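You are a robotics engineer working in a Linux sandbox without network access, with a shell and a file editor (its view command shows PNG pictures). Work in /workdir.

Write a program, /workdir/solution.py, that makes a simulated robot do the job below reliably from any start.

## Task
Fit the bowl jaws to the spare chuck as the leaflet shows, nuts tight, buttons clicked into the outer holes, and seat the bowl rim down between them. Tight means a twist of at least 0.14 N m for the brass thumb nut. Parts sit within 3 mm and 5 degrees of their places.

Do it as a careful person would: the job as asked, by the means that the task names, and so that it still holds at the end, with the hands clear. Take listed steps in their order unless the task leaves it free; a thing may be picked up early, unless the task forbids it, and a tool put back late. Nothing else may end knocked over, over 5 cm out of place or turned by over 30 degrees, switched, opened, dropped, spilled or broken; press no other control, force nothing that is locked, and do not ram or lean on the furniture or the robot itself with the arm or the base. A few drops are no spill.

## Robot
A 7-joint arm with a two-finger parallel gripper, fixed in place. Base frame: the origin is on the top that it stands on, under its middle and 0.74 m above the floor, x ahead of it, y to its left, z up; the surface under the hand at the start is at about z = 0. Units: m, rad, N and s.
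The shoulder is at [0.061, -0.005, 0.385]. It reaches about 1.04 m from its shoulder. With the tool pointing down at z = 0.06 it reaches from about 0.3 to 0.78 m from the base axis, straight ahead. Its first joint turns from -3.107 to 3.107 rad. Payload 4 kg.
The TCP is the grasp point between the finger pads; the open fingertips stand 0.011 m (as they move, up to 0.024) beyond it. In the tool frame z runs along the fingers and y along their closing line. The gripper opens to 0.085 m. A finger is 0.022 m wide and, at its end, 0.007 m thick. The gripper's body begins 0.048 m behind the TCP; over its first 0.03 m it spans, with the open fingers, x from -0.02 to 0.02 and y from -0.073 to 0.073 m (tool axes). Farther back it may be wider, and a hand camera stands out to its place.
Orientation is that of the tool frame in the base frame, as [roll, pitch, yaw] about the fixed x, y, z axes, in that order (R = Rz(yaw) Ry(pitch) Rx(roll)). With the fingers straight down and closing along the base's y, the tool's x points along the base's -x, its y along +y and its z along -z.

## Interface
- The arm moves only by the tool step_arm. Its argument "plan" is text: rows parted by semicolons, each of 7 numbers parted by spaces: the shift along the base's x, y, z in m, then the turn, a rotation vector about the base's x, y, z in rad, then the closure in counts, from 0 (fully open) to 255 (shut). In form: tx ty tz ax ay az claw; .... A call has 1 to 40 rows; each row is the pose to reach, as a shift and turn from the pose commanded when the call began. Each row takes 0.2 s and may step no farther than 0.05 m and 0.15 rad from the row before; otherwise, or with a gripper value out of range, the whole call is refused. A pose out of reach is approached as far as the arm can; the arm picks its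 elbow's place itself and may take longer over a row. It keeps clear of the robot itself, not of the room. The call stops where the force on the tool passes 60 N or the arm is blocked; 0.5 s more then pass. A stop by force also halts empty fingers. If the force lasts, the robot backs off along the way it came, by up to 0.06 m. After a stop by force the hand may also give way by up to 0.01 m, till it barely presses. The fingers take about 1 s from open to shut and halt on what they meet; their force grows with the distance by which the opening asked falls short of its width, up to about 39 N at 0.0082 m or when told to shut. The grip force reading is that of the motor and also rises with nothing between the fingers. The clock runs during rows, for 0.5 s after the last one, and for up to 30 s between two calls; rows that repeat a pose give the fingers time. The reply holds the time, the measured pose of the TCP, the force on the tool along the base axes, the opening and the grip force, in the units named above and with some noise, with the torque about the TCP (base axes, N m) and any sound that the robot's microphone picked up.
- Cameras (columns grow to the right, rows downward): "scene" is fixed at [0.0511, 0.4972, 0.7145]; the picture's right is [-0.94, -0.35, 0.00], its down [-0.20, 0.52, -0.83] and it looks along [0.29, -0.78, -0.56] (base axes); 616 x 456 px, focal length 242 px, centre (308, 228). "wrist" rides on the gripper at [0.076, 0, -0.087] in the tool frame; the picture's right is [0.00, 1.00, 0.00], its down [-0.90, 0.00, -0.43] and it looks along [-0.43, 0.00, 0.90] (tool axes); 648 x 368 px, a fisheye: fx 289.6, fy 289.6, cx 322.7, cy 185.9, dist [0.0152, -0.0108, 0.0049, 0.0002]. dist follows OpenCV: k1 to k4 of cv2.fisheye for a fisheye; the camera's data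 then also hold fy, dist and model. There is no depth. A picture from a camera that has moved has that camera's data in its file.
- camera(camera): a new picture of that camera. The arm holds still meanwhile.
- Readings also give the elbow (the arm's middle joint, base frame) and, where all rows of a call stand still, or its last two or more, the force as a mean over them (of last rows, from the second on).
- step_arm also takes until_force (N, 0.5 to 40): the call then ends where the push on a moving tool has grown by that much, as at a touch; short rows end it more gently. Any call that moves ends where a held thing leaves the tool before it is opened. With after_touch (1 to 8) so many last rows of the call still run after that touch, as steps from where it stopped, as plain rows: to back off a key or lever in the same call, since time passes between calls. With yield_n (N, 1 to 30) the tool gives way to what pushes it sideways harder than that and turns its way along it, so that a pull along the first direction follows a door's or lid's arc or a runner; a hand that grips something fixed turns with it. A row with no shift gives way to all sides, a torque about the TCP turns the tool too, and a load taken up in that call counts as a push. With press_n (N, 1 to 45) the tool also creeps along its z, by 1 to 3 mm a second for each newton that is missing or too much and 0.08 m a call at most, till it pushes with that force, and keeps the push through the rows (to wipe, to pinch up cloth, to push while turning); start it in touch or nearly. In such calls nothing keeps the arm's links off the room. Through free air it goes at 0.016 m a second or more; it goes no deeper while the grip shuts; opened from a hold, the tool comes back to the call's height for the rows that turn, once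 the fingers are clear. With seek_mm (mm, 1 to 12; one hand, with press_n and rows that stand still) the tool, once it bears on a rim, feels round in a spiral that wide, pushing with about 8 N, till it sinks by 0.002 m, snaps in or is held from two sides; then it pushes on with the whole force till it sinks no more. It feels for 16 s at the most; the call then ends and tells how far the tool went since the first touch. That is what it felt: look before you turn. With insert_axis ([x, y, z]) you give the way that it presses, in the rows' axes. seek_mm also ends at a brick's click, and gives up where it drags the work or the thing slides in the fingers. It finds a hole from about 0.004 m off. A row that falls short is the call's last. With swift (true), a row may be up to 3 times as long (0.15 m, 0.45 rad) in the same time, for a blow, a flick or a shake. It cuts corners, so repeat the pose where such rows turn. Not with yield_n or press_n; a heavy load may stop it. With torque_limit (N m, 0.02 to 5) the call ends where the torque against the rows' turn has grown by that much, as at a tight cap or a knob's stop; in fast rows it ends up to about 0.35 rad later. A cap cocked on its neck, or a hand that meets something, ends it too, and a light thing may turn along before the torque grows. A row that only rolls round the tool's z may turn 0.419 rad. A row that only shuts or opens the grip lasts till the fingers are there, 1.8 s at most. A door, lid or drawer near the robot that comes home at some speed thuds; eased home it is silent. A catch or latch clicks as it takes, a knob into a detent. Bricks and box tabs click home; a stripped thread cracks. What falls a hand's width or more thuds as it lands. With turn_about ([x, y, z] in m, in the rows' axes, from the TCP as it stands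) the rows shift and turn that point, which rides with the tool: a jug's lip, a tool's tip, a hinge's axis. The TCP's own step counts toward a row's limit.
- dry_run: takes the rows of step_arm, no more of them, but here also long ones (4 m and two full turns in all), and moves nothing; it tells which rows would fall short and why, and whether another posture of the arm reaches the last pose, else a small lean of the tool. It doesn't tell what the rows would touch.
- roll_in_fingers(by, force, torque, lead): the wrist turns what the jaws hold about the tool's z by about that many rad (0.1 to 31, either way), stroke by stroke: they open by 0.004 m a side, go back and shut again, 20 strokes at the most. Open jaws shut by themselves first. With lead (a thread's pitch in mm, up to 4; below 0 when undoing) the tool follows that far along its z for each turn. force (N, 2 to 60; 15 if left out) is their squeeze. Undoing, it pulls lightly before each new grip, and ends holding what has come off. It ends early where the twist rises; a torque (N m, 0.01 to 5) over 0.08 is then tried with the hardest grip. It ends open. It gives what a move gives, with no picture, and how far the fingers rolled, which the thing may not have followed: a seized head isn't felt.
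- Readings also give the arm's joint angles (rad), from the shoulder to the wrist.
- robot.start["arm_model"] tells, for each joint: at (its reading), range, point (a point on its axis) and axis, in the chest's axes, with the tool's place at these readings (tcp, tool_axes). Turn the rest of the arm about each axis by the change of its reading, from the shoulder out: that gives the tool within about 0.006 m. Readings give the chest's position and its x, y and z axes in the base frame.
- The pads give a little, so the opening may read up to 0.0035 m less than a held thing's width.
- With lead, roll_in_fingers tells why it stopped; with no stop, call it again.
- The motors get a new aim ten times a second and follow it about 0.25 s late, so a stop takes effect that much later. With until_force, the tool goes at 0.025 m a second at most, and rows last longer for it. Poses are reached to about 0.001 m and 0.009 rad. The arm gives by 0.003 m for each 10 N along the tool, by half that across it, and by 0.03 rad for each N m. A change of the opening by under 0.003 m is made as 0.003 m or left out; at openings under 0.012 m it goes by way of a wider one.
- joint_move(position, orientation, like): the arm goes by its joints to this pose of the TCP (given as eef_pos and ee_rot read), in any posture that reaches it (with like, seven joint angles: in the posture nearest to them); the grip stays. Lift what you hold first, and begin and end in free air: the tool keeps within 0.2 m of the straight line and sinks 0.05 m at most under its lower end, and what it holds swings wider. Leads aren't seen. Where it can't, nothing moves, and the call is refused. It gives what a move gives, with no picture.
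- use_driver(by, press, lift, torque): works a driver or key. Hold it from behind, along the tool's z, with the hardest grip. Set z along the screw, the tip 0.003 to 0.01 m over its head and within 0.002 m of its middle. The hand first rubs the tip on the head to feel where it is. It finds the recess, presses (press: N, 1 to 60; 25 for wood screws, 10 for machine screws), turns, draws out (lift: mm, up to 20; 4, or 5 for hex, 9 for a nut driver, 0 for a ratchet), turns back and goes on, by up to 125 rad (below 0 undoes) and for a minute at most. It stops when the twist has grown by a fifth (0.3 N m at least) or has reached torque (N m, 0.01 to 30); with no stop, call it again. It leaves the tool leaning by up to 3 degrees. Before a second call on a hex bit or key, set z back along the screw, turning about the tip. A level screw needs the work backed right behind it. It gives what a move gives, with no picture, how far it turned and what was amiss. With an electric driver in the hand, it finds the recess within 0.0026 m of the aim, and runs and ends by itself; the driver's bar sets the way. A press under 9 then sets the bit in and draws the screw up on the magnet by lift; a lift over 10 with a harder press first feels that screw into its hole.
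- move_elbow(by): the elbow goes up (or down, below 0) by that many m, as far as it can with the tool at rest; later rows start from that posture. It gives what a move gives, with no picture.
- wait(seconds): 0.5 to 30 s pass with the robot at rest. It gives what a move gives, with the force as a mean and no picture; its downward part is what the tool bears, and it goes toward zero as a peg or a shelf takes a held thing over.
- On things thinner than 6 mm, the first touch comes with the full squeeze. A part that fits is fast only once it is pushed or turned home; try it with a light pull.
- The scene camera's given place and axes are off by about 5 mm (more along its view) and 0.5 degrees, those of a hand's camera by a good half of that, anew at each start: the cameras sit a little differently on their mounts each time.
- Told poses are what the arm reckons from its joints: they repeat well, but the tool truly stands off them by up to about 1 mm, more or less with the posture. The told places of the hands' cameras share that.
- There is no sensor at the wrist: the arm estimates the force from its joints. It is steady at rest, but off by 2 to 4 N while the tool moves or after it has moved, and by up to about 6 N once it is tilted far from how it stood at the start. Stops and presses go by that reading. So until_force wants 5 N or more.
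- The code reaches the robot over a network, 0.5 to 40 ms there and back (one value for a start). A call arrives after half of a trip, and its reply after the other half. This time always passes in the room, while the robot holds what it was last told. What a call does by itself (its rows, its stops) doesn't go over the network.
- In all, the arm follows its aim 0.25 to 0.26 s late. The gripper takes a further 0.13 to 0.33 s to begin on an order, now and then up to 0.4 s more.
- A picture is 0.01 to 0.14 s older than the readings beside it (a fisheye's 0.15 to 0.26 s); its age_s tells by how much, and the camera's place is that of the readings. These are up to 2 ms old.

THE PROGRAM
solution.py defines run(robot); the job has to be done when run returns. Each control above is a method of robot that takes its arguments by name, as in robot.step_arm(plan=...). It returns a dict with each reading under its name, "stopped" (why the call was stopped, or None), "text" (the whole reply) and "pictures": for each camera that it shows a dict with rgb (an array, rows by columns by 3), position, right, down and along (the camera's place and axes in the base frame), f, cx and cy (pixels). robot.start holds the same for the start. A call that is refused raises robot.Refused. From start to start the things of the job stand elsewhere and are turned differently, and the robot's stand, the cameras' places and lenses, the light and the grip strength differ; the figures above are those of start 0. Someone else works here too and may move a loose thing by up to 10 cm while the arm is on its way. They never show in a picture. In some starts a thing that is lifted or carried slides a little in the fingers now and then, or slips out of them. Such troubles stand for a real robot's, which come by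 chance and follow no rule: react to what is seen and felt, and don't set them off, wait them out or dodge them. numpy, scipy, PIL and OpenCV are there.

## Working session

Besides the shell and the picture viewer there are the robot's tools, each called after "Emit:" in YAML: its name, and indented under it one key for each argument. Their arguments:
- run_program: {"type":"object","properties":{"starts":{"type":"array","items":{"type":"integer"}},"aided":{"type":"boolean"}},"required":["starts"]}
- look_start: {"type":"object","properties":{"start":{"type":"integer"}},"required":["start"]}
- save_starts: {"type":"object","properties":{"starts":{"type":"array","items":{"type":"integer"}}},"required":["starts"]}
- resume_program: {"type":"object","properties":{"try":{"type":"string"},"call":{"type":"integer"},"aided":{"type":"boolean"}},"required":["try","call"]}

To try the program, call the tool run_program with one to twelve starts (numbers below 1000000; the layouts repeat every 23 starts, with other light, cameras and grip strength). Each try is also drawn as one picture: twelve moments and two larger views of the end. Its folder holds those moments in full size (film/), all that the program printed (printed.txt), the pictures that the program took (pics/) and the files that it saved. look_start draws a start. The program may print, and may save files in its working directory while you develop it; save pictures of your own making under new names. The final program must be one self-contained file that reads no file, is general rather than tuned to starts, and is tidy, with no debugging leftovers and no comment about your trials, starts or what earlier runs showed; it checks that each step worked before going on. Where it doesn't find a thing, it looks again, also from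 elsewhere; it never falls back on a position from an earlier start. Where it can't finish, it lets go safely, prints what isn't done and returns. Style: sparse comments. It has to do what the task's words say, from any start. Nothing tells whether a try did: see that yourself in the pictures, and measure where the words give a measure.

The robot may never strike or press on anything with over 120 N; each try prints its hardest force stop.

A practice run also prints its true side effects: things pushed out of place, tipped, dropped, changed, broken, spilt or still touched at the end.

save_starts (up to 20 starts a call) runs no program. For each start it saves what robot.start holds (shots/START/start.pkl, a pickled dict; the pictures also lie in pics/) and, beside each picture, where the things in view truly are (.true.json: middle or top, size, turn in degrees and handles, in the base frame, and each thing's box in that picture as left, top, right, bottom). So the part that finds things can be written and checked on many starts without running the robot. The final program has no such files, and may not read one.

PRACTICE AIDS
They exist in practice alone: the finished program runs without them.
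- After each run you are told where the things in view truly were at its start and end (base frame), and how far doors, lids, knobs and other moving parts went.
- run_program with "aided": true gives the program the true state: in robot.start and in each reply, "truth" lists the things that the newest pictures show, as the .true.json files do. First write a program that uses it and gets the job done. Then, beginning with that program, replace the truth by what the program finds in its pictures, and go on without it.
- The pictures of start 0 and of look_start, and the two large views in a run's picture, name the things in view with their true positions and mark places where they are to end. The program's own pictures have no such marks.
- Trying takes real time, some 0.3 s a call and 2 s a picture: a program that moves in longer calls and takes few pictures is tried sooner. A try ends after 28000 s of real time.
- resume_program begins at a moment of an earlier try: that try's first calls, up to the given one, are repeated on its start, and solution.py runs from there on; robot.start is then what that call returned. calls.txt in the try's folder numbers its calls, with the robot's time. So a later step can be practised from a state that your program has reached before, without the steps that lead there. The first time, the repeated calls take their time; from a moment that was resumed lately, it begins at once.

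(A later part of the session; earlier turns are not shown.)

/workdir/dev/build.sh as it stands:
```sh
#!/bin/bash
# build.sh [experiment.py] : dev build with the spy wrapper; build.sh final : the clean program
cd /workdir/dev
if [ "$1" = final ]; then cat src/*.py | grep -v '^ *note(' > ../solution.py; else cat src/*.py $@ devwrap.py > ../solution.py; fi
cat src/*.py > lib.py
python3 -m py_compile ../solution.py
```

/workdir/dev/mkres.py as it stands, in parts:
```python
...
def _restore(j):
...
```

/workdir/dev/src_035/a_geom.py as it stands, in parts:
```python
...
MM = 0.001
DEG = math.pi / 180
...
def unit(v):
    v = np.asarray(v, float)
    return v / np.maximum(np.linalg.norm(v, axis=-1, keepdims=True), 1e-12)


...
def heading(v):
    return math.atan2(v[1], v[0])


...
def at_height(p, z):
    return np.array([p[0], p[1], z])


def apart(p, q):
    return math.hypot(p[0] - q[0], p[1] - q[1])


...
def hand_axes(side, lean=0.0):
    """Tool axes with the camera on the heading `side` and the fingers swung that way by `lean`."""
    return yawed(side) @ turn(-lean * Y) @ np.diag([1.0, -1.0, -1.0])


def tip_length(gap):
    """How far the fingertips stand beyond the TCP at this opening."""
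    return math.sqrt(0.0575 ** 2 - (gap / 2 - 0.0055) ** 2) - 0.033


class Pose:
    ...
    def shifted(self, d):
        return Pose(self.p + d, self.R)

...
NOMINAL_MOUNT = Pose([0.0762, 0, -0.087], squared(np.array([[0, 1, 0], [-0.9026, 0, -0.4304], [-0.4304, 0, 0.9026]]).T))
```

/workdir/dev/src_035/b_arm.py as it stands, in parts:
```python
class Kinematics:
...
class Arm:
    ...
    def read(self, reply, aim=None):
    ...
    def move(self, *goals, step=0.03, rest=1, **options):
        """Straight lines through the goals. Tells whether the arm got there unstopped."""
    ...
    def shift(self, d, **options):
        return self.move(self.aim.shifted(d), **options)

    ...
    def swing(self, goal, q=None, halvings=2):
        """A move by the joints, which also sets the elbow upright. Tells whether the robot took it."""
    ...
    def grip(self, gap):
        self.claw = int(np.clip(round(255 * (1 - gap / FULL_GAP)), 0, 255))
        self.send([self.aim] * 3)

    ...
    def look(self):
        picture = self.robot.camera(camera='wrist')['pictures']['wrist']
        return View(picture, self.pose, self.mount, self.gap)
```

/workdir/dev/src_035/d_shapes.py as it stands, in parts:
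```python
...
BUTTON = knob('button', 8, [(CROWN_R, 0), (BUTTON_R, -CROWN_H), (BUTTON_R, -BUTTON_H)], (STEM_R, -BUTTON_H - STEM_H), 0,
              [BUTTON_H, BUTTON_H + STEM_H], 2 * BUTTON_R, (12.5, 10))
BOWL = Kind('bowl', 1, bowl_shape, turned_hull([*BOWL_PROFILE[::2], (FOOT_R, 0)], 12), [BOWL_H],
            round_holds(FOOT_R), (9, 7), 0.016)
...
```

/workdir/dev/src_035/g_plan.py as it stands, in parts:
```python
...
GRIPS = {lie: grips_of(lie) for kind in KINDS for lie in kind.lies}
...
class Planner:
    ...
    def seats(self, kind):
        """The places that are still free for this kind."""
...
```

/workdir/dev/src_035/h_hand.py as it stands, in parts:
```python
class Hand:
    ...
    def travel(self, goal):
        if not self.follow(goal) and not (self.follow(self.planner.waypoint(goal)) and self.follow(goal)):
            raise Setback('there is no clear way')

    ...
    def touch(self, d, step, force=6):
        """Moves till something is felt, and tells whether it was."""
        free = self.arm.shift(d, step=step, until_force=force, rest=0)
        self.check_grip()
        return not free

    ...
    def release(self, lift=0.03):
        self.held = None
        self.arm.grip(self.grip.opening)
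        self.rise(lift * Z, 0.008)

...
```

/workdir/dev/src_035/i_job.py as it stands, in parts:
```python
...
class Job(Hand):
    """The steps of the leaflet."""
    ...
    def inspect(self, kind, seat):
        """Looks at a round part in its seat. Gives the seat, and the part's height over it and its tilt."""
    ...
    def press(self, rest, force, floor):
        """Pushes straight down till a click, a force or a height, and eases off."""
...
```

View /tmp/p.png

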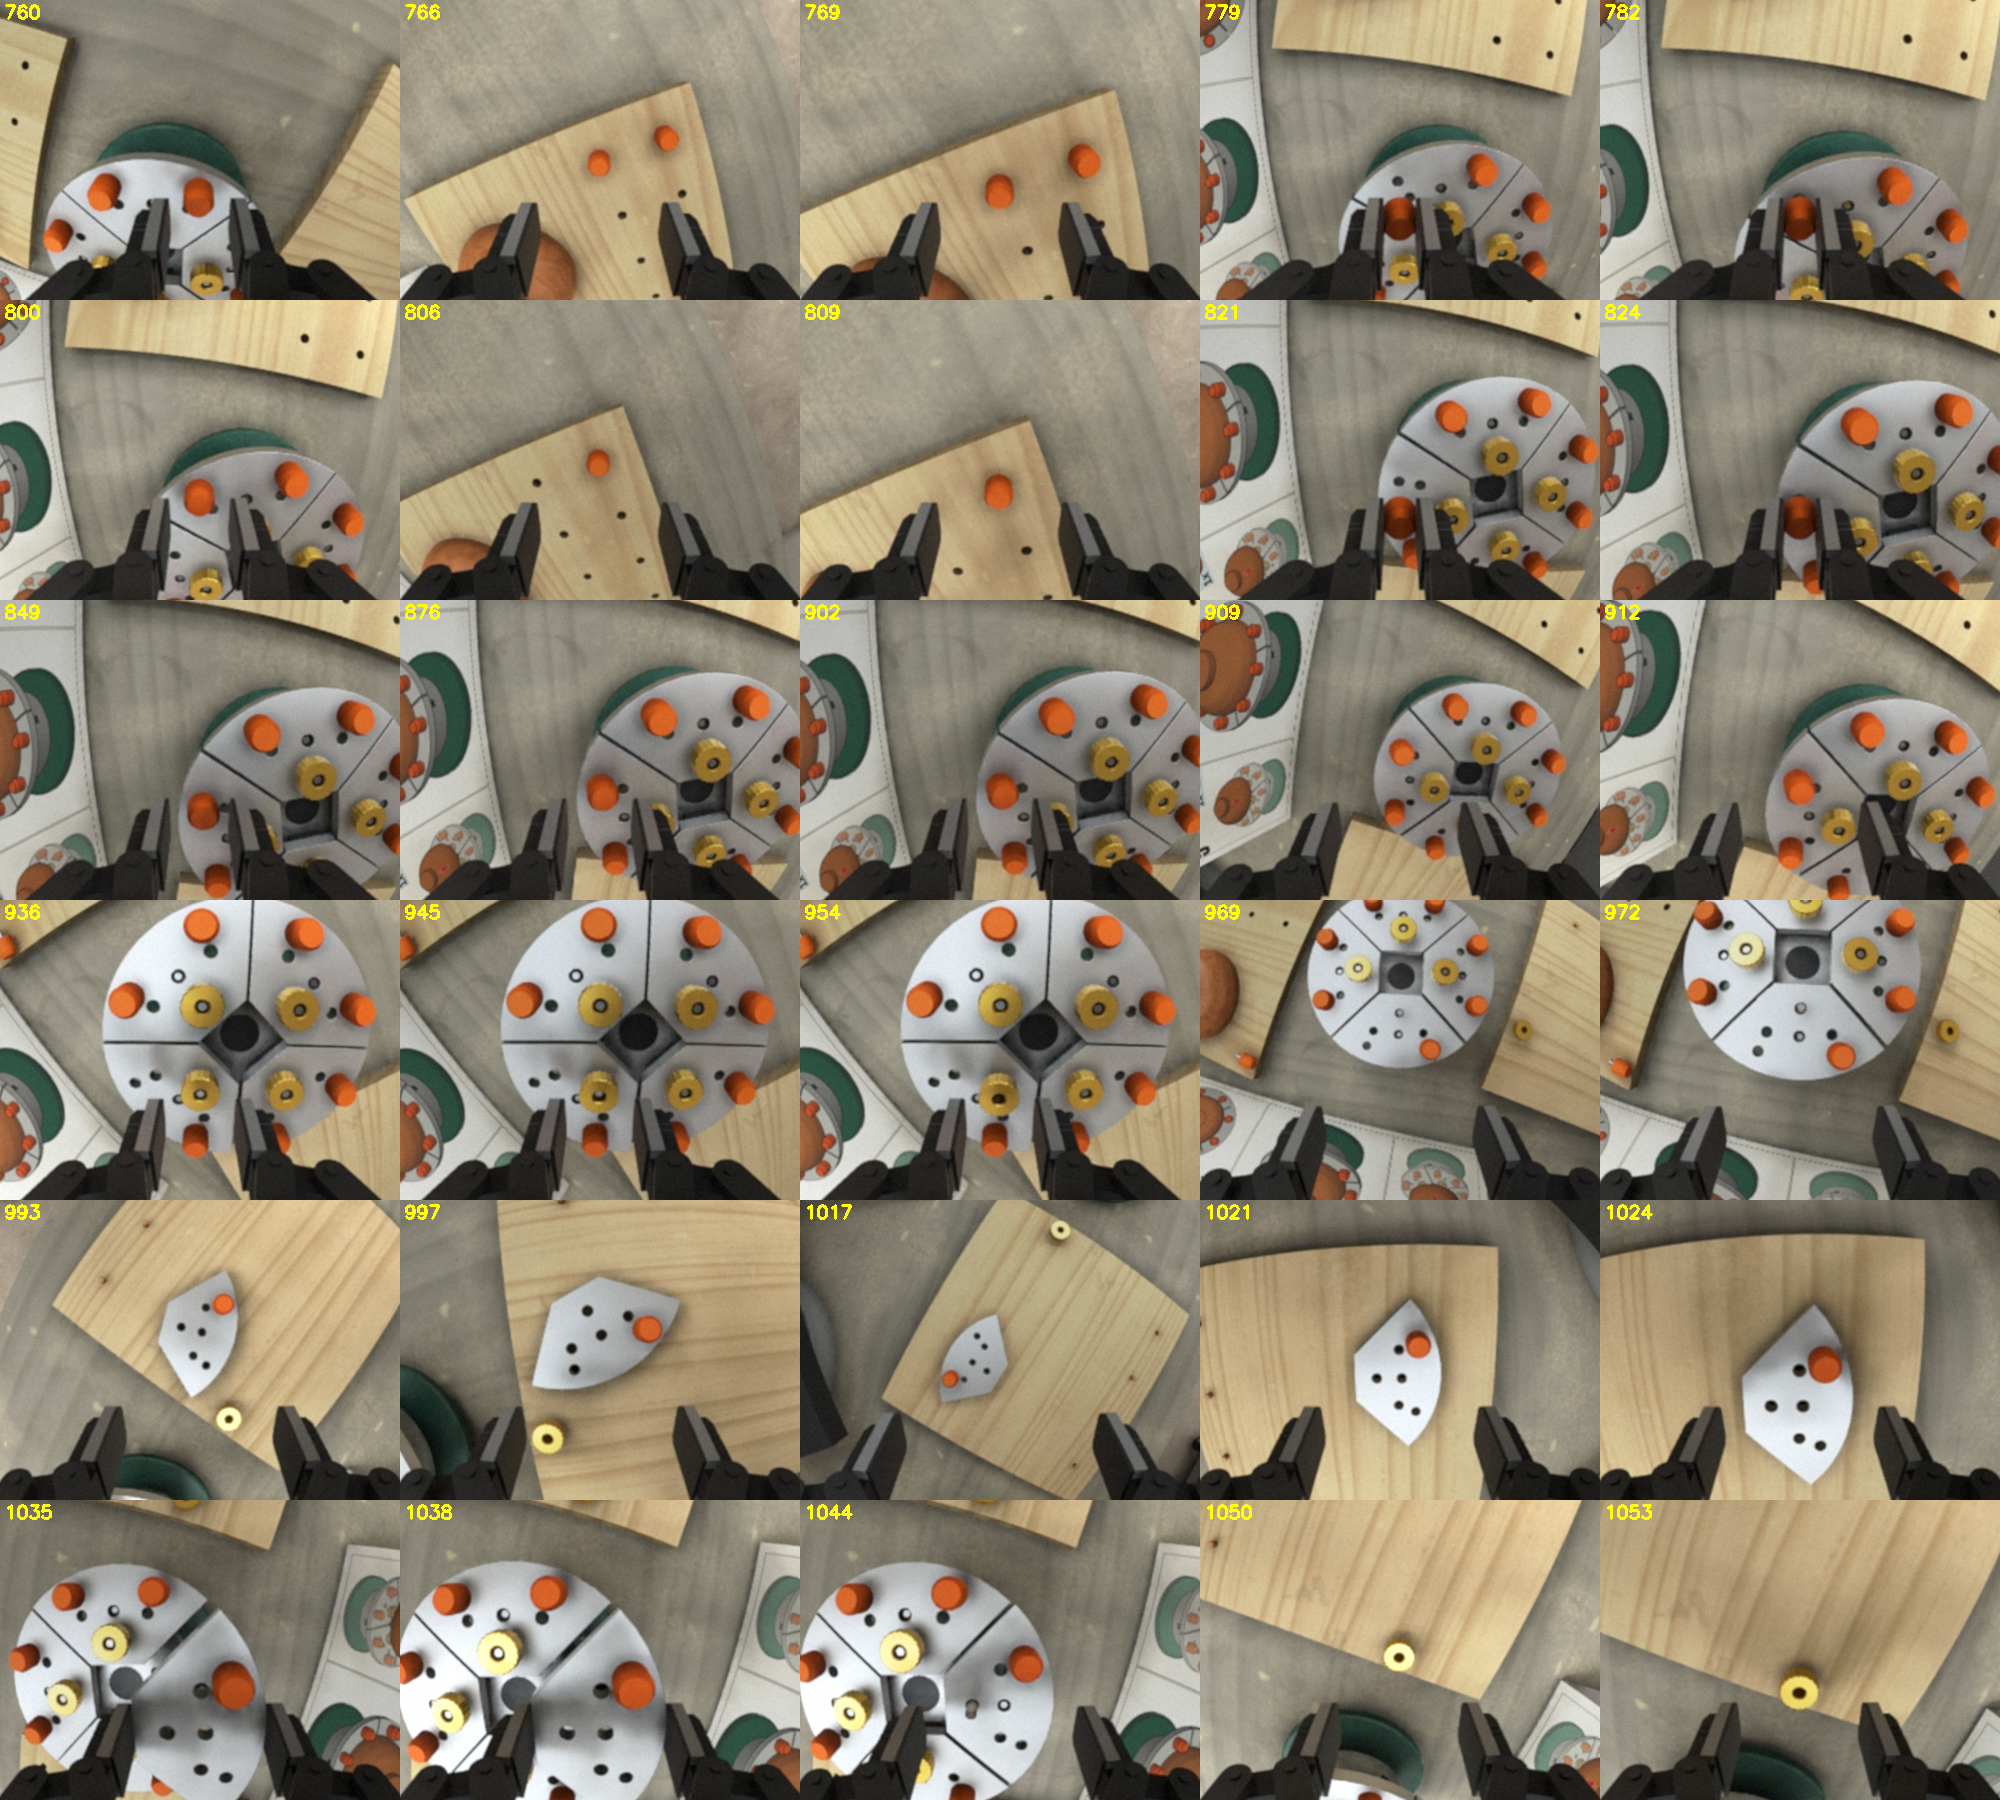

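```bash
cd /workdir/dev; ./build.sh; cat lg.sh notes.sh mkres.py
```

```text
#!/bin/bash
# lg.sh RUN FROM TO : short log lines
awk -v a=$2 -v b=$3 '/^[0-9]+ /{n=$1} n>=a && n<=b' /workdir/runs/$1*/log.txt | sed -E "s/joint angles[^|]*//g; s/grip_force[^|]*//; s/mean force[^|]*//; s/moment[^|]*//; s/time_s[^|]*//; s/'like.*//; s/'orientation.*//; s/contact_force/F/; s/eef_pos/p/; s/finger_gap/g/; s/; the commanded pose.*//; s/0\.00000/0/g; s/(\.[0-9]{4})[0-9]+/\1/g; s/\| *//g" | awk '/^ +->/{printf "%s\n",$0; next} /^[0-9]+ camera|^##/{print; next} {printf "%s",$0}' | grep -v -E '^[0-9]+ wait' | sed -E 's/ +/ /g' | cut -c1-${4:-230}
#!/bin/bash
# notes.sh RUN : the notes of a try with the numbers of their calls
awk '/^[0-9]+ /{n=$1} /^##/{ $1=""; print n ":" $0 }' /workdir/runs/$1*/log.txt | cut -c1-${2:-170}
import sys,glob,pickle,base64
r=glob.glob('/workdir/runs/%s*'%sys.argv[1])[0]
o=pickle.load(open(r+'/v%04d_wrist.pkl'%int(sys.argv[2]),'rb')); st=pickle.load(open(r+'/start.pkl','rb'))
blob=base64.b64encode(pickle.dumps((o['world'],o['mount'],{k:st[k] for k in ('arm_model','chest position','chest axes')}))).decode()
print('''

import base64, pickle
_W, _M, _S = pickle.loads(base64.b64decode(%r))
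_kin = Kinematics.__init__
Kinematics.__init__ = lambda self, start: _kin(self, _S)


def _restore(j):
    P = lambda p: None if p is None else Pose(*p)
    K = {k.name + "'" * i: l for k in KINDS for i, l in enumerate(k.lies)}
    w, r = _W, j.room
    j.arm.mount = Pose(*_M)
    r.chuck, r.leaflet, r.pegs = P(w['chuck']), P(w['leaflet']), w['pegs']
    r.boards = {k: P(b) for k, b in w['boards'].items()}
    r.loose = [Part(K[n], P(p)) for n, p in w['loose']]
    r.fitted = [Part(K[n], P(p)) for n, p in w['fitted']]
    r.pegs = [p if isinstance(p, tuple) else r.boards[JAW_BOARD].inv()(p) for p in w['pegs']]
    r.rebuild()
'''%blob)
```

Emit:
run_program:
  starts: [189]

```text
start 189: the program ran to its end; ended at 1981 s after 799 calls; force stops 0; side effects: none; picture: runs/036_start189/film.png
truly, at the start (base frame, m): spare chuck middle [0.501, 0.074, 0.051], turned -123.0 degrees; jaw plate middle [0.23, -0.233, 0.02], turned -140.0 degrees; jaw plate middle [0.409, -0.112, 0.023], turned -160.0 degrees; jaw plate middle [0.18, -0.08, 0.02], turned -104.0 degrees; jaw plate middle [0.376, -0.025, 0.023], turned -145.0 degrees; turned bowl middle [0.628, 0.278, 0.046], turned 37.0 degrees; brass thumb nut middle [0.316, -0.286, 0.025], turned -105.0 degrees; rubber button middle [0.663, 0.105, 0.022], turned 37.0 degrees; rubber button middle [0.703, 0.135, 0.022], turned 37.0 degrees; brass thumb nut middle [0.373, -0.229, 0.025], turned 38.0 degrees; rubber button middle [0.743, 0.165, 0.022], turned 37.0 degrees; rubber button middle [0.783, 0.194, 0.022], turned 37.0 degrees; brass thumb nut middle [0.42, -0.192, 0.025], turned 38.0 degrees; rubber button middle [0.633, 0.145, 0.022], turned 37.0 degrees; rubber button middle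 [0.673, 0.175, 0.022], turned 37.0 degrees; brass thumb nut middle [0.467, -0.155, 0.025], turned 38.0 degrees
truly, at the end (base frame, m): spare chuck middle [0.501, 0.074, 0.051], turned -123.0 degrees; jaw plate middle [0.461, 0.1, 0.085], turned 57.0 degrees; jaw plate middle [0.541, 0.048, 0.085], turned -123.0 degrees; jaw plate middle [0.527, 0.114, 0.085], turned -33.0 degrees; jaw plate middle [0.475, 0.034, 0.085], turned 147.0 degrees; turned bowl middle [0.501, 0.074, 0.118], turned 24.0 degrees; rubber button middle [0.437, 0.086, 0.093], turned 21.0 degrees; rubber button middle [0.447, 0.037, 0.094], turned -8.0 degrees; rubber button middle [0.465, 0.128, 0.094], turned -23.0 degrees; rubber button middle [0.489, 0.01, 0.094], turned -9.0 degrees; rubber button middle [0.555, 0.11, 0.094], turned 21.0 degrees; rubber button middle [0.565, 0.062, 0.094], turned -24.0 degrees; rubber button middle [0.513, 0.138, 0.093], turned 7.0 degrees; rubber button middle [0.538, 0.02, 0.094], turned 7.0 degrees; bowl jaws leaflet middle [0.367, 0.302, 0.133], turned 45.0 degrees; button board middle [0.663, 0.23, 0.009], turned 37.0 degrees
[796] The jaws are fitted and the bowl is seated.
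```

```bash
cd /workdir/runs/035_start189; head -3 calls.txt; sed -n '735,792p' calls.txt | awk '{printf "%s %s %s; ", $1,$2,$4}'; echo; cat pics/824_wrist.json | head -60 | tr -d ' \n'; echo; cd /workdir/dev; ./notes.sh 036_start189 | tail -48; cat ex16.py | tail -30
```

```text
1 1.0 s wait
2 1.0 s camera
3 3.1 s step_arm
735 1875.3 step_arm; 736 1876.4 step_arm; 737 1877.7 step_arm; 738 1879.0 step_arm; 739 1880.5 step_arm; 740 1881.5 wait; 741 1881.5 camera; 742 1883.3 step_arm; 743 1884.2 joint_move; 744 1888.7 joint_move; 745 1889.7 joint_move; 746 1890.7 wait; 747 1890.7 camera; 748 1892.6 step_arm; 749 1893.6 wait; 750 1893.6 camera; 751 1895.9 step_arm; 752 1897.0 step_arm; 753 1898.7 step_arm; 754 1899.6 step_arm; 755 1901.3 step_arm; 756 1902.8 step_arm; 757 1904.3 step_arm; 758 1905.7 joint_move; 759 1910.6 joint_move; 760 1911.6 joint_move; 761 1912.6 wait; 762 1912.6 camera; 763 1914.2 step_arm; 764 1915.2 wait; 765 1915.2 camera; 766 1916.3 step_arm; 767 1918.9 step_arm; 768 1927.9 step_arm; 769 1929.0 step_arm; 770 1930.1 step_arm; 771 1931.2 step_arm; 772 1932.3 step_arm; 773 1933.4 step_arm; 774 1934.5 step_arm; 775 1935.6 step_arm; 776 1936.7 step_arm; 777 1937.8 step_arm; 778 1938.9 step_arm; 779 1940.0 step_arm; 780 1941.1 step_arm; 781 1942.2 step_arm; 782 1943.3 step_arm; 783 1944.4 step_arm; 784 1945.5 step_arm; 785 1947.0 step_arm; 786 1949.0 step_arm; 787 1950.5 step_arm; 788 1951.5 wait; 789 1951.5 camera; 790 1952.7 joint_move; 791 1954.2 step_arm; 792 1955.3 step_arm; 
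{"position":[0.5117,0.1765,0.2263],"right":[0.7099,-0.7043,0.0028],"down":[-0.6612,-0.665,0.3473],"along":[-0.2429,-0.2483,-0.9378],"f":289.6,"cx":322.7,"cy":185.9,"fy":289.6,"dist":[0.0152,-0.0108,0.0049,0.0002],"model":"fisheye","age_s":0.223}
657: located button 0 [0.743 0.1644 0.034 ]
657: grip 0.016 0.0 0.0 True
668: feel 0.95 42 [-0. -0.1261 0.347 ] [-0. 0. 0.] 0.016
668: sight 0.89 174 [0.2826 0.0996]
668: offer [ 0.0639 0.1292 -22.1 ]
671: feel 0.91 43 [-0. -0.1319 0.1329] [-0. 0. 0.] 0.016
671: sight 0.89 133 [0.0565 0.0134]
671: offer [ 0.1204 -0.1575 -0.3 ]
673: lower 7.3998 [ 1.5 -2.8 1.4]
682: pushed 2.4998 3 [-1.8 -0.1 14.4]
687: sight 0.82 153 [0.0406 0.1293]
687: inspect button 0.99 72 [-0.433 -0.0858 0.1794] 1.5207
696: located button 0 [0.7534 0.2348 0.034 ]
696: grip 0.016 5.0 0.1745 True
706: feel 0.89 44 [ 0. -0.1877 -0.1844] [-0. -0. 0.] 0.016
706: sight 0.97 113 [-0.3151 0.141 ]
706: offer [ -0.0625 0.0752 -21.7997]
709: feel 0.86 44 [ 0. -0.0946 -0.3014] [-0. 0. 0.] 0.016
709: sight 0.96 92 [0.0796 0.048 ]
709: offer [ 0.117 0.2232 -0.2997]
711: lower 7.3998 [ 1.3 -1.4 2.1]
722: pushed 2.3998 3 [-2.1 -1.5 18. ]
727: sight 0.90 105 [0.0152 0.4292]
727: inspect button 0.86 72 [-0.3937 -0.3156 0.4225] 1.7389
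736: located button 0 [0.7832 0.1947 0.034 ]
736: grip 0.016 5.0 0.1745 True
747: feel 0.82 44 [ 0. -0.1641 -0.281 ] [ 0. -0. 0.] 0.016
747: sight 0.99 141 [ 0.0912 -0.5088]
747: offer [ 0.4659 -0.6421 -21.8001]
750: feel 0.93 44 [ 0. -0.2393 -0.3815] [ 0. -0. 0.] 0.016
750: sight 0.96 110 [-0.0058 -0.021 ]
750: offer [-0.0398 -0.1631 -0.1001]
752: lower 7.7007 [ 1.6 -1.6 1.3]
764: pushed 2.1007 3 [-2.1 -0.2 22.2]
769: sight 0.95 144 [ 0.2864 -0.3057]
769: inspect button 0.90 72 [-0.4445 0.4874 -0.7455] 2.4316
777: located bowl 0 [0.6277 0.2781 0.074 ]
777: grip 0.0432 0.0 0.0 True
787: feel 0.64 99 [ 0. -0.1101 0.775 ] [ 0. 0. -0.] 0.0432
787: sight 0.93 98 [-0.7292 0.0959]
787: offer [ -0.7479 -0.0979 -21.5001]
790: feel 0.69 100 [ 0. -0.3078 0.8444] [ 0. -0. -0.] 0.0432
790: sight 0.95 107 [ 0.3344 -0.0993]
790: offer [ 0.5865 0.2028 -0.3001]
792: lower 0.8 [ 3.2 -0.5 0.3]
796: sight 0.93 138 [0.0236 0.1073]
796: inspect bowl 0.88 130 [1.0757 0.2443 0.9211] 0.3874
796: The jaws are fitted and the bowl is seated.

def _restore(j):
    P = lambda p: None if p is None else Pose(*p)
    K = {k.name + "'" * i: l for k in KINDS for i, l in enumerate(k.lies)}
    w, r = _W, j.room
    j.arm.mount = Pose(*_M)
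    r.chuck, r.leaflet, r.pegs = P(w['chuck']), P(w['leaflet']), w['pegs']
    r.boards = {k: P(b) for k, b in w['boards'].items()}
    r.loose = [Part(K[n], P(p)) for n, p in w['loose']]
    r.fitted = [Part(K[n], P(p)) for n, p in w['fitted']]
    r.pegs = [p if isinstance(p, tuple) else r.boards[JAW_BOARD].inv()(p) for p in w['pegs']]
    r.rebuild()



def _do(self):
    _restore(self)
    s = min(self.planner.seats(BUTTON), key=lambda s: apart(s.p, self.arm.pose.p))
    self.arm.claw = round(255 * (1 - self.arm.gap / FULL_GAP))
    try:
        self.condemn(s)
    except Setback as why:
        print(why)
    self.persist(8, self.advance)
    print('free')
    self.persist(6, self.advance)


Job.do = _do
Job.withdraw = lambda self: None
```

```bash
cd /workdir/dev; cat > ex20.py <<'E'


def _do(self):
    arm = self.arm
    print(self.arm.robot.start['text'].replace('\n', ' | ')[:1200])
    arm.claw = 255
    rest = np.array([1.0, -1.5, 0])
    for _ in range(18):
        load = arm.force - rest
        print(arm.pose.p * 1000, arm.force, arm.clicks, arm.gap)
        if load[2] > 32:
            break
        arm.shift(0.15 * MM * load * [1, 1, 0] - 1.5 * MM * Z, rest=2)
    arm.move(Pose(arm.pose.p, arm.aim.R), step=0.004)
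    arm.grip(0.0275)
    arm.shift(0.02 * Z, step=0.008)
    self.look()


Job.do = _do
Job.withdraw = lambda self: None
_kin = Kinematics.__init__
import pickle
_S = pickle.load(open('/workdir/runs/036_start189/start.pkl', 'rb'))
Kinematics.__init__ = lambda self, start: _kin(self, _S)
E
python3 - <<'E'
import pickle,base64,re
st=pickle.load(open('/workdir/runs/036_start189/start.pkl','rb'))
blob=base64.b64encode(pickle.dumps({k:st[k] for k in ('arm_model','chest position','chest axes')})).decode()
s=open('/workdir/dev/ex20.py').read()
s=s.replace("_S = pickle.load(open('/workdir/runs/036_start189/start.pkl', 'rb'))","import base64\n_S = pickle.loads(base64.b64decode(%r))"%blob)
open('/workdir/dev/ex20.py','w').write(s)
E
./build.sh ex20.py
```

```text
(no output)
```

Emit:
resume_program:
  try: "035_start189"
  call: 768

```text
start 189: the program ran to its end; ended at 1953 s after 23 calls; force stops 0; side effects: none; picture: runs/037_start189/film.png
truly, at the start (base frame, m): spare chuck middle [0.501, 0.074, 0.051], turned -123.0 degrees; jaw plate middle [0.23, -0.233, 0.02], turned -140.0 degrees; jaw plate middle [0.409, -0.112, 0.023], turned -160.0 degrees; jaw plate middle [0.18, -0.08, 0.02], turned -104.0 degrees; jaw plate middle [0.376, -0.025, 0.023], turned -145.0 degrees; turned bowl middle [0.628, 0.278, 0.046], turned 37.0 degrees; brass thumb nut middle [0.316, -0.286, 0.025], turned -105.0 degrees; rubber button middle [0.663, 0.105, 0.022], turned 37.0 degrees; rubber button middle [0.703, 0.135, 0.022], turned 37.0 degrees; brass thumb nut middle [0.373, -0.229, 0.025], turned 38.0 degrees; rubber button middle [0.743, 0.165, 0.022], turned 37.0 degrees; rubber button middle [0.783, 0.194, 0.022], turned 37.0 degrees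; brass thumb nut middle [0.42, -0.192, 0.025], turned 38.0 degrees; rubber button middle [0.633, 0.145, 0.022], turned 37.0 degrees; rubber button middle [0.673, 0.175, 0.022], turned 37.0 degrees; brass thumb nut middle [0.467, -0.155, 0.025], turned 38.0 degrees
truly, at the end (base frame, m): spare chuck middle [0.501, 0.074, 0.051], turned -123.0 degrees; jaw plate middle [0.461, 0.1, 0.085], turned 57.0 degrees; jaw plate middle [0.54, 0.048, 0.085], turned -123.0 degrees; jaw plate middle [0.527, 0.113, 0.085], turned -34.0 degrees; jaw plate middle [0.475, 0.034, 0.085], turned 147.0 degrees; turned bowl middle [0.628, 0.278, 0.046], turned 37.0 degrees; brass thumb nut middle [0.528, 0.056, 0.097], turned -22.0 degrees; rubber button middle [0.437, 0.086, 0.094], turned 21.0 degrees; rubber button middle [0.448, 0.037, 0.094], turned -8.0 degrees; brass thumb nut middle [0.483, 0.046, 0.097], turned 40.0 degrees; rubber button middle [0.537, 0.021, 0.094], turned -38.0 degrees; rubber button middle [0.465, 0.128, 0.094], turned 68.0 degrees; brass thumb nut middle [0.519, 0.101, 0.097], turned 61.0 degrees; rubber button middle [0.555, 0.11, 0.094], turned 21.0 degrees; rubber button middle [0.564, 0.062, 0.094], turned -23.0 degrees; brass thumb nut middle [0.473, 0.092, 0.097], turned 121.0 degrees
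[0] time_s: 1927.9 | eef_pos: [0.4651, 0.1282, 0.1269] | ee_rot: [-3.124, -0.095, 0.793] | contact_force: [1.2, -2.5, 1.5] | mean force: [0.45, -2.5, 7.26] | moment: [0.5, 0.25, -0.02] | finger_gap: 0.016 | grip_force: 32.3 | joint angles: [0.213, 0.67, -0.065, 2.005, -0.059, 0.396, 0.585] | elbow: [0.3159, 0.0497, 0.7149] | joints allow a turn about the tool's z of: [4.712, -3.665] | the tool went since the first touch: [0.0013, 0.0003, -0.0003] | chest position: [0.0001, -0.0001, 0.3849] | chest axes: [[1.0, -0.0001, 0.0], [0.0001, 1.0, 0.0], [0.0, 0.0, 1.0]] | stopped in row 3: it sank and bears again, or is held from two sides; the commanded pose is now the measured one
[0] [465.1 128.2 126.9] [ 1.2 -2.5  1.5] 0 0.016
[1] [465.1 128.2 126.8] [ 0.9 -2.3  3.5] 0 0.016
[2] [465.1 128.1 125.8] [ 0.1 -2.4  7. ] 0 0.016
[3] [465.1 128.1 125.7] [-0.3 -2.5  8.3] 0 0.016
[4] [465.1 128.1 125.3] [-1.3 -2.7 12.2] 0 0.016
[5] [464.9 128.2 124. ] [-0.1 -2.3 12.7] 0 0.016
[6] [464.9 128.2 123.9] [-0.5 -2.5 14.9] 0 0.016
[7] [465.3 128.2 123.6] [-1.3 -3.1 18.5] 0 0.016
[8] [465.8 128.7 123.2] [-1.6 -2.5 20.3] 0 0.016
[9] [465.5 128.5 122.8] [-1.8 -1.7 22.7] 0 0.016
[10] [465.5 128.5 122.7] [-1.2 -1.5 24.2] 0 0.016
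[11] [465.7 128.5 122.4] [-1.7 -1.8 26.2] 0 0.016
[12] [466.2 128.5 121.8] [-1.  -2.1 29.4] 0 0.016
[13] [466.1 128.5 121. ] [-0.7 -1.9 27.6] 0 0.016
[14] [465.3 128.7 115.3] [ 0.6 -1.2 21. ] 1 0.016
[15] [465.3 128.7 115.3] [-0.7 -1.4 24. ] 1 0.016
[16] [465.3 128.7 115.2] [-1.3 -1.6 26.3] 1 0.016
[17] [465.2 128.7 115.2] [-0.9 -1.6 30. ] 1 0.016
[23] The jaws are fitted and the bowl is seated.
```

```bash
cd /workdir/dev; python3 mkres.py 036_start189 769 > ex21.py; cat >> ex21.py <<'E'


def _do(self):
    arm, room = self.arm, self.room
    _restore(self)
    print(self.arm.robot.start['text'].replace('\n', ' | ')[:700])
    room.loose = [p for p in room.loose if p.kind is BOWL]
    room.fitted = [p for p in room.fitted if not (p.kind is BUTTON and apart(p.middle, arm.pose.p) < 0.012)]
    seat = min(self.planner.seats(BUTTON), key=lambda s: apart(s.p, self.arm.pose.p))
    arm.claw = 255
    self.kind, self.grip = BUTTON, GRIPS[BUTTON][0]
    R = hand_axes(heading(arm.pose.R[:, 0]))
    arm.move(Pose(arm.pose.p, arm.aim.R), step=0.004)
    self.release(0.02)
    for attempt in range(3):
        seat, height, tilt = self.inspect(BUTTON, seat)
        print(attempt, arm.clicks, height, tilt / DEG)
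        if arm.clicks and height < 1.5 * MM and tilt < (2.5 + attempt) * DEG:
            return seat
        over = Pose(seat.p + tip_length(0) * Z, R)
        self.travel(over.shifted((height + 0.01) * Z))
        arm.grip(0)
        self.move(over.shifted((height + 0.004) * Z), exact=True)
        rest = arm.force
        self.touch(-0.008 * Z, 0.001)
        self.press(rest, 25 if arm.clicks else 50, over.p[2] - 3 * MM)
        self.move(over.shifted(0.012 * Z), step=0.005)
        arm.grip(0.03)


Job.do = _do
Job.withdraw = lambda self: None
E
./build.sh ex21.py
```

```text
(no output)
```

Emit:
resume_program:
  try: "035_start189"
  call: 784

```text
start 189: the program ran to its end; ended at 1980 s after 30 calls; force stops 0; side effects: none; picture: runs/038_start189/film.png
truly, at the start (base frame, m): spare chuck middle [0.501, 0.074, 0.051], turned -123.0 degrees; jaw plate middle [0.23, -0.233, 0.02], turned -140.0 degrees; jaw plate middle [0.409, -0.112, 0.023], turned -160.0 degrees; jaw plate middle [0.18, -0.08, 0.02], turned -104.0 degrees; jaw plate middle [0.376, -0.025, 0.023], turned -145.0 degrees; turned bowl middle [0.628, 0.278, 0.046], turned 37.0 degrees; brass thumb nut middle [0.316, -0.286, 0.025], turned -105.0 degrees; rubber button middle [0.663, 0.105, 0.022], turned 37.0 degrees; rubber button middle [0.703, 0.135, 0.022], turned 37.0 degrees; brass thumb nut middle [0.373, -0.229, 0.025], turned 38.0 degrees; rubber button middle [0.743, 0.165, 0.022], turned 37.0 degrees; rubber button middle [0.783, 0.194, 0.022], turned 37.0 degrees; brass thumb nut middle [0.42, -0.192, 0.025], turned 38.0 degrees; rubber button middle [0.633, 0.145, 0.022], turned 37.0 degrees; rubber button middle [0.673, 0.175, 0.022],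 turned 37.0 degrees; brass thumb nut middle [0.467, -0.155, 0.025], turned 38.0 degrees
truly, at the end (base frame, m): spare chuck middle [0.501, 0.074, 0.051], turned -123.0 degrees; jaw plate middle [0.461, 0.1, 0.085], turned 57.0 degrees; jaw plate middle [0.54, 0.048, 0.085], turned -123.0 degrees; jaw plate middle [0.527, 0.113, 0.085], turned -34.0 degrees; jaw plate middle [0.475, 0.034, 0.085], turned 147.0 degrees; turned bowl middle [0.628, 0.278, 0.046], turned 37.0 degrees; brass thumb nut middle [0.528, 0.056, 0.097], turned -22.0 degrees; rubber button middle [0.437, 0.086, 0.094], turned 21.0 degrees; rubber button middle [0.448, 0.037, 0.094], turned -8.0 degrees; brass thumb nut middle [0.483, 0.046, 0.097], turned 40.0 degrees; rubber button middle [0.537, 0.021, 0.094], turned -38.0 degrees; rubber button middle [0.464, 0.128, 0.093], turned 69.0 degrees; brass thumb nut middle [0.519, 0.101, 0.097], turned 61.0 degrees; rubber button middle [0.555, 0.11, 0.094], turned 21.0 degrees; rubber button middle [0.564, 0.062, 0.094], turned -23.0 degrees; brass thumb nut middle [0.473, 0.092, 0.097], turned 121.0 degrees
[0] time_s: 1945.5 | eef_pos: [0.4663, 0.1294, 0.1153] | ee_rot: [-3.133, -0.105, 0.794] | contact_force: [-0.1, -1.8, 28.2] | mean force: [-0.11, -1.77, 28.33] | moment: [0.27, 0.42, 0.18] | finger_gap: 0.016 | grip_force: 32.3 | joint angles: [0.216, 0.695, -0.063, 2.018, -0.056, 0.346, 0.583] | elbow: [0.3239, 0.0527, 0.7079] | joints allow a turn about the tool's z of: [4.712, -3.665] | chest position: [0.0, -0.0001, 0.3849] | chest axes: [[1.0, 0.0, 0.0004], [0.0, 1.0, 0.0001], [-0.0004, -0.0001, 1.0]]
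[5] 0 0 0.002141753747554556 3.240682817963516
[30] 1 1 5.264502438107055e-05 1.5904159954398118
[30] The jaws are fitted and the bowl is seated.
```

```bash
cd /workdir/dev; ./lg.sh 038_start189 0 100 200
```

```text
## p: [0.4663, 0.1294, 0.1153] ee_rot: [-3.133, -0.105, 0.794] F: [-0.1, -1.8, 28.2] g: 0.016 elbow: [0.3239, 0.0527, 0.7079] joints allow a turn about the tool's z of: [4.712, -3.665] chest position:
1 step_arm {'rows': (2, ' 0 0 0 0 0 0 255')} -> p: [0.4663, 0.1294, 0.1153] ee_rot: [-3.133, -0.105, 0.794] F: [0.0, -1.7, 28.3] g: 0.016 
2 step_arm {'rows': (3, ' 0 0 0 0 0 0 172')} -> p: [0.4662, 0.1292, 0.115] ee_rot: [-3.133, -0.107, 0.794] F: [2.3, -0.9, 1.1] g: 0.0276 
3 step_arm {'rows': (5, ' 0 0 0.0200 0 0 0 172')} -> p: [0.4622, 0.128, 0.1221] ee_rot: [-3.124, -0.091, 0.792] F: [2.5, -1.0, 1.8] g: 0.0276 
5 camera wrist
## sight 0.80 122 [-0.3777 0.0361]
## inspect button 0.74 72 [ 0.9373 -0.1885 2.1418] 3.2407
## 0 0 0.0021 3.2406
6 joint_move {'position': [0.4644, 0.1282, 0.1423], -> p: [0.4645, 0.1283, 0.1427] ee_rot: [3.14, -0.002, 0.796] F: [1.5, -1.2, -1.4] g: 0.0276 
7 step_arm {'rows': (3, ' 0 0 0 0 0 0 255')} -> p: [0.4645, 0.1283, 0.1427] ee_rot: [3.14, -0.002, 0.796] F: [1.5, -1.2, -1.4] g: 0.0 
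8 step_arm {'rows': (3, ' 0 0 -0.0060 0 0 0 255')} -> p: [0.4645, 0.1284, 0.1365] ee_rot: [3.14, -0.002, 0.796] F: [0.0, -0.5, 0.2] g: 0.0 
9 step_arm {'until_force': 6, 'rows': (9, ' 0 0 -0.0080 0 0 0 255')} -> p: [0.4649, 0.1287, 0.1352] ee_rot: [3.14, -0.002, 0.796] F: [0.0, -0.6, 0.1] g: 0.0 stopped in row 6: the force on the tool cha
10 step_arm {'rows': (3, ' 0 -0.0000 -0.0015 0 0 0 255')} -> p: [0.465, 0.1287, 0.1352] ee_rot: [3.14, -0.002, 0.796] F: [-0.3, -0.7, 2.0] g: 0.0 
11 step_arm {'rows': (3, ' -0.0000 -0.0000 -0.0015 0 0 0 255')} -> p: [0.4649, 0.1287, 0.1352] ee_rot: [3.14, -0.003, 0.796] F: [-0.2, -0.8, 6.0] g: 0.0 
12 step_arm {'rows': (3, ' -0.0000 -0.0000 -0.0015 0 0 0 255')} -> p: [0.4648, 0.1288, 0.1351] ee_rot: [3.14, -0.003, 0.796] F: [-0.7, -1.0, 8.1] g: 0.0 
13 step_arm {'rows': (3, ' -0.0001 -0.0000 -0.0015 0 0 0 255')} -> p: [0.4649, 0.1288, 0.1351] ee_rot: [3.14, -0.003, 0.794] F: [-1.7, -1.5, 12.5] g: 0.0 
14 step_arm {'rows': (3, ' -0.0002 -0.0001 -0.0015 0 0 0 255')} -> p: [0.4652, 0.1288, 0.1351] ee_rot: [3.138, -0.003, 0.796] F: [-2.0, -1.6, 14.4] g: 0.0 
15 step_arm {'rows': (3, ' -0.0003 -0.0001 -0.0015 0 0 0 255')} -> p: [0.4652, 0.1287, 0.135] ee_rot: [3.138, -0.007, 0.794] F: [-2.2, -1.6, 18.3] g: 0.0 
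16 step_arm {'rows': (3, ' -0.0003 -0.0001 -0.0015 0 0 0 255')} -> p: [0.4656, 0.1285, 0.135] ee_rot: [3.14, -0.007, 0.796] F: [-2.6, -0.7, 20.1] g: 0.0 
17 step_arm {'rows': (3, ' -0.0003 -0.0000 -0.0015 0 0 0 255')} -> p: [0.4656, 0.1288, 0.1349] ee_rot: [3.136, -0.009, 0.796] F: [-2.5, -1.7, 24.1] g: 0.0 
18 step_arm {'rows': (3, ' -0.0003 -0.0001 -0.0015 0 0 0 255')} -> p: [0.4657, 0.1286, 0.1348] ee_rot: [3.138, -0.009, 0.796] F: [-3.1, -1.0, 26.1] g: 0.0 
19 step_arm {'rows': (3, ' -0.0004 -0.0000 -0.0015 0 0 0 255')} -> p: [0.4657, 0.1286, 0.1347] ee_rot: [3.136, -0.012, 0.796] F: [-2.4, -0.7, 27.7] g: 0.0 
20 step_arm {'rows': (3, ' -0.0003 -0.0000 -0.0015 0 0 0 255')} -> p: [0.4656, 0.1288, 0.1345] ee_rot: [3.134, -0.011, 0.794] F: [-3.2, -2.2, 32.0] g: 0.0 
21 step_arm {'rows': (3, ' -0.0004 -0.0002 -0.0015 0 0 0 255')} -> p: [0.4657, 0.1285, 0.1341] ee_rot: [3.135, -0.014, 0.796] F: [-2.2, -1.1, 33.5] g: 0.0 
22 step_arm {'rows': (3, ' -0.0003 -0.0000 -0.0015 0 0 0 255')} -> p: [0.4657, 0.1284, 0.1339] ee_rot: [3.135, -0.014, 0.796] F: [-2.7, -1.2, 35.5] g: 0.0 
23 step_arm {'rows': (3, ' -0.0004 -0.0001 -0.0015 0 0 0 255')} -> p: [0.4631, 0.1271, 0.1298] ee_rot: [3.136, -0.011, 0.794] F: [-3.8, -2.4, 32.3] g: 0.0 heard: snap
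24 step_arm {'rows': (3, ' -0.0005 -0.0002 -0.0015 0 0 0 255')} -> p: [0.4632, 0.1271, 0.1298] ee_rot: [3.136, -0.009, 0.794] F: [-4.4, -2.9, 35.0] g: 0.0 
25 step_arm {'rows': (3, ' -0.0006 -0.0003 -0.0015 0 0 0 255')} -> p: [0.4631, 0.1271, 0.1298] ee_rot: [3.135, -0.01, 0.794] F: [-4.0, -3.0, 36.8] g: 0.0 
## pushed 2.5636 3 [-4. -2.5 36.6]
26 step_arm {'rows': (6, ' 0.0033 0.0004 0.0186 0 0 0 255')} -> p: [0.4622, 0.1271, 0.1298] ee_rot: [3.14, -0.002, 0.796] F: [1.0, -0.5, 0.3] g: 0.0 
27 step_arm {'rows': (5, ' 0.0013 0.0011 0.0124 -0.0003 0.0025 -0.0020 255')} -> p: [0.4636, 0.1274, 0.142] ee_rot: [3.14, -0.002, 0.796] F: [0.8, -0.5, 0.3] g: 0.0 
28 step_arm {'rows': (3, ' 0 0 0 0 0 0 165')} -> p: [0.4637, 0.1274, 0.142] ee_rot: [-3.138, 0.005, 0.796] F: [1.2, -1.3, 0.0] g: 0.03 
30 camera wrist
## sight 0.90 141 [-0.0958 0.0649]
## inspect button 0.90 73 [-0.3406 -0.2481 0.0526] 1.5904
## 1 1 5.2645e-05 1.5904
## The jaws are fitted and the bowl is seated.
```

```bash
cd /workdir/dev; python3 mkres.py 036_start189 769 > ex22.py; cat >> ex22.py <<'E'


def _do(self):
    arm, room = self.arm, self.room
    print(self.arm.robot.start['text'].replace('\n', ' | ')[:700])
    arm.claw = 255
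    for i in range(8):
        arm.move(Pose(arm.aim.p - (0 if i else 0) * Z, arm.aim.R), rest=2)
        print(arm.pose.p * 1000, arm.force, arm.clicks)
        break
    arm.shift(0.03 * Z)
    arm.grip(0.05)
    for side, lean in ((0.8, 0.0), (2.3, 0.6), (-0.8, 0.6)):
        R = hand_axes(side, lean)
        spot = NOMINAL_MOUNT(unit([0, -0.12, 1]) * 0.16)
        pose = Pose(np.array([0.464, 0.128, 0.095]) - R @ spot, R)
        pose = Pose(at_height(pose.p, max(pose.p[2], 0.14)), R)
        arm.swing(pose)
        self.look()


Job.do = _do
Job.withdraw = lambda self: None
E
./build.sh ex22.py
```

```text
(no output)
```

Emit:
resume_program:
  try: "035_start189"
  call: 811

```text
start 189: the program ran to its end; ended at 2007 s after 12 calls; force stops 0; side effects: none; picture: runs/039_start189/film.png
truly, at the start (base frame, m): spare chuck middle [0.501, 0.074, 0.051], turned -123.0 degrees; jaw plate middle [0.23, -0.233, 0.02], turned -140.0 degrees; jaw plate middle [0.409, -0.112, 0.023], turned -160.0 degrees; jaw plate middle [0.18, -0.08, 0.02], turned -104.0 degrees; jaw plate middle [0.376, -0.025, 0.023], turned -145.0 degrees; turned bowl middle [0.628, 0.278, 0.046], turned 37.0 degrees; brass thumb nut middle [0.316, -0.286, 0.025], turned -105.0 degrees; rubber button middle [0.663, 0.105, 0.022], turned 37.0 degrees; rubber button middle [0.703, 0.135, 0.022], turned 37.0 degrees; brass thumb nut middle [0.373, -0.229, 0.025], turned 38.0 degrees; rubber button middle [0.743, 0.165, 0.022], turned 37.0 degrees; rubber button middle [0.783, 0.194, 0.022], turned 37.0 degrees; brass thumb nut middle [0.42, -0.192, 0.025], turned 38.0 degrees; rubber button middle [0.633, 0.145, 0.022], turned 37.0 degrees; rubber button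 middle [0.673, 0.175, 0.022], turned 37.0 degrees; brass thumb nut middle [0.467, -0.155, 0.025], turned 38.0 degrees
truly, at the end (base frame, m): spare chuck middle [0.511, 0.097, 0.051], turned -136.0 degrees; jaw plate middle [0.477, 0.131, 0.085], turned 44.0 degrees; jaw plate middle [0.544, 0.064, 0.085], turned -136.0 degrees; jaw plate middle [0.545, 0.13, 0.085], turned -46.0 degrees; jaw plate middle [0.477, 0.064, 0.085], turned 135.0 degrees; turned bowl middle [0.628, 0.278, 0.046], turned 37.0 degrees; brass thumb nut middle [0.534, 0.073, 0.097], turned -35.0 degrees; rubber button middle [0.451, 0.123, 0.095], turned 8.0 degrees; rubber button middle [0.451, 0.073, 0.094], turned -20.0 degrees; brass thumb nut middle [0.487, 0.074, 0.097], turned 27.0 degrees; rubber button middle [0.535, 0.037, 0.094], turned -51.0 degrees; rubber button middle [0.485, 0.157, 0.098], turned 55.0 degrees; brass thumb nut middle [0.534, 0.12, 0.097], turned 48.0 degrees; rubber button middle [0.571, 0.121, 0.094], turned 9.0 degrees; rubber button middle [0.57, 0.072, 0.094], turned -36.0 degrees; brass thumb nut middle [0.488, 0.121, 0.097], turned 105.0 degrees
[0] time_s: 1977.0 | eef_pos: [0.4664, 0.128, 0.1339] | ee_rot: [3.136, -0.02, 0.787] | contact_force: [-2.7, -3.8, 52.6] | mean force: [-2.61, -3.73, 52.38] | moment: [0.25, 0.74, 0.1] | finger_gap: 0.0 | grip_force: 22.4 | joint angles: [0.3, 0.672, 0.003, 1.943, -0.016, 0.51, 0.504] | elbow: [0.3119, 0.0717, 0.7139] | joints allow a turn about the tool's z of: [4.538, -3.665] | chest position: [-0.0002, -0.0002, 0.3849] | chest axes: [[1.0, 0.0, 0.0008], [0.0, 1.0, 0.0002], [-0.0008, -0.0002, 1.0]]
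[1] [466.5 128.  133.8] [-2.8 -3.9 53.7] 0
[12] The jaws are fitted and the bowl is seated.
```

```bash
cd /workdir/dev; ./lg.sh 039_start189 0 100 250; python3 - <<'E'
import cv2,numpy as np,glob
ims=[]
for n in (849,876,902):
    im=cv2.imread('/workdir/runs/035_start189/pics/%d_wrist.png'%n)[150:290,257:397]
    ims.append(cv2.resize(im,None,fx=3,fy=3,interpolation=cv2.INTER_CUBIC))
b=[]
for f in sorted(glob.glob('/workdir/runs/039_start189/pics/*_wrist.png'))[-3:]:
    im=cv2.imread(f)[90:230,252:392]
    b.append(cv2.resize(im,None,fx=3,fy=3,interpolation=cv2.INTER_CUBIC))
cv2.imwrite('/tmp/p.png',np.vstack([np.hstack(ims),np.hstack(b)]))
E
```

```text
## p: [0.4664, 0.128, 0.1339] ee_rot: [3.136, -0.02, 0.787] F: [-2.7, -3.8, 52.6] g: 0.0 elbow: [0.3119, 0.0717, 0.7139] joints allow a turn about the tool's z of: [4.538, -3.665] chest position: [-0.0002, -0.0002, 0.3849] chest axes: [[1.0, 0.0, 0.0
1 step_arm {'rows': (3, ' 0 0 0 0 0 0 255')} -> p: [0.4665, 0.128, 0.1338] ee_rot: [3.136, -0.021, 0.787] F: [-2.8, -3.9, 53.7] g: 0.0 
## [466.5 128. 133.8] [-2.8 -3.9 53.7] 0
2 step_arm {'rows': (2, ' 0 0 0.0300 0 0 0 255')} -> p: [0.4591, 0.1254, 0.1377] ee_rot: [-3.138, -0.002, 0.787] F: [1.2, -1.0, -1.3] g: 0.0 
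3 step_arm {'rows': (3, ' 0 0 0 0 0 0 105')} -> p: [0.4593, 0.1254, 0.1377] ee_rot: [-3.138, -0.002, 0.787] F: [1.2, -1.0, -1.3] g: 0.0496 
4 joint_move {'position': [0.4465, 0.1100, 0.1595], -> p: [0.4461, 0.1095, 0.1592] ee_rot: [-3.138, -0.003, 0.794] F: [2.2, -0.6, -0.5] g: 0.0496 
6 camera wrist
7 joint_move {'position': [0.5020, 0.0853, 0.14], -> p: [0.5023, 0.0854, 0.1397] ee_rot: [3.138, -0.599, 2.302] F: [0.1, -0.9, 0.3] g: 0.0496 
9 camera wrist
10 joint_move {'position': [0.4241, 0.1689, 0.14], -> p: [0.4243, 0.1689, 0.1402] ee_rot: [3.136, -0.604, -0.796] F: [3.9, -1.9, 0.0] g: 0.0508 
12 camera wrist
## The jaws are fitted and the bowl is seated.
```

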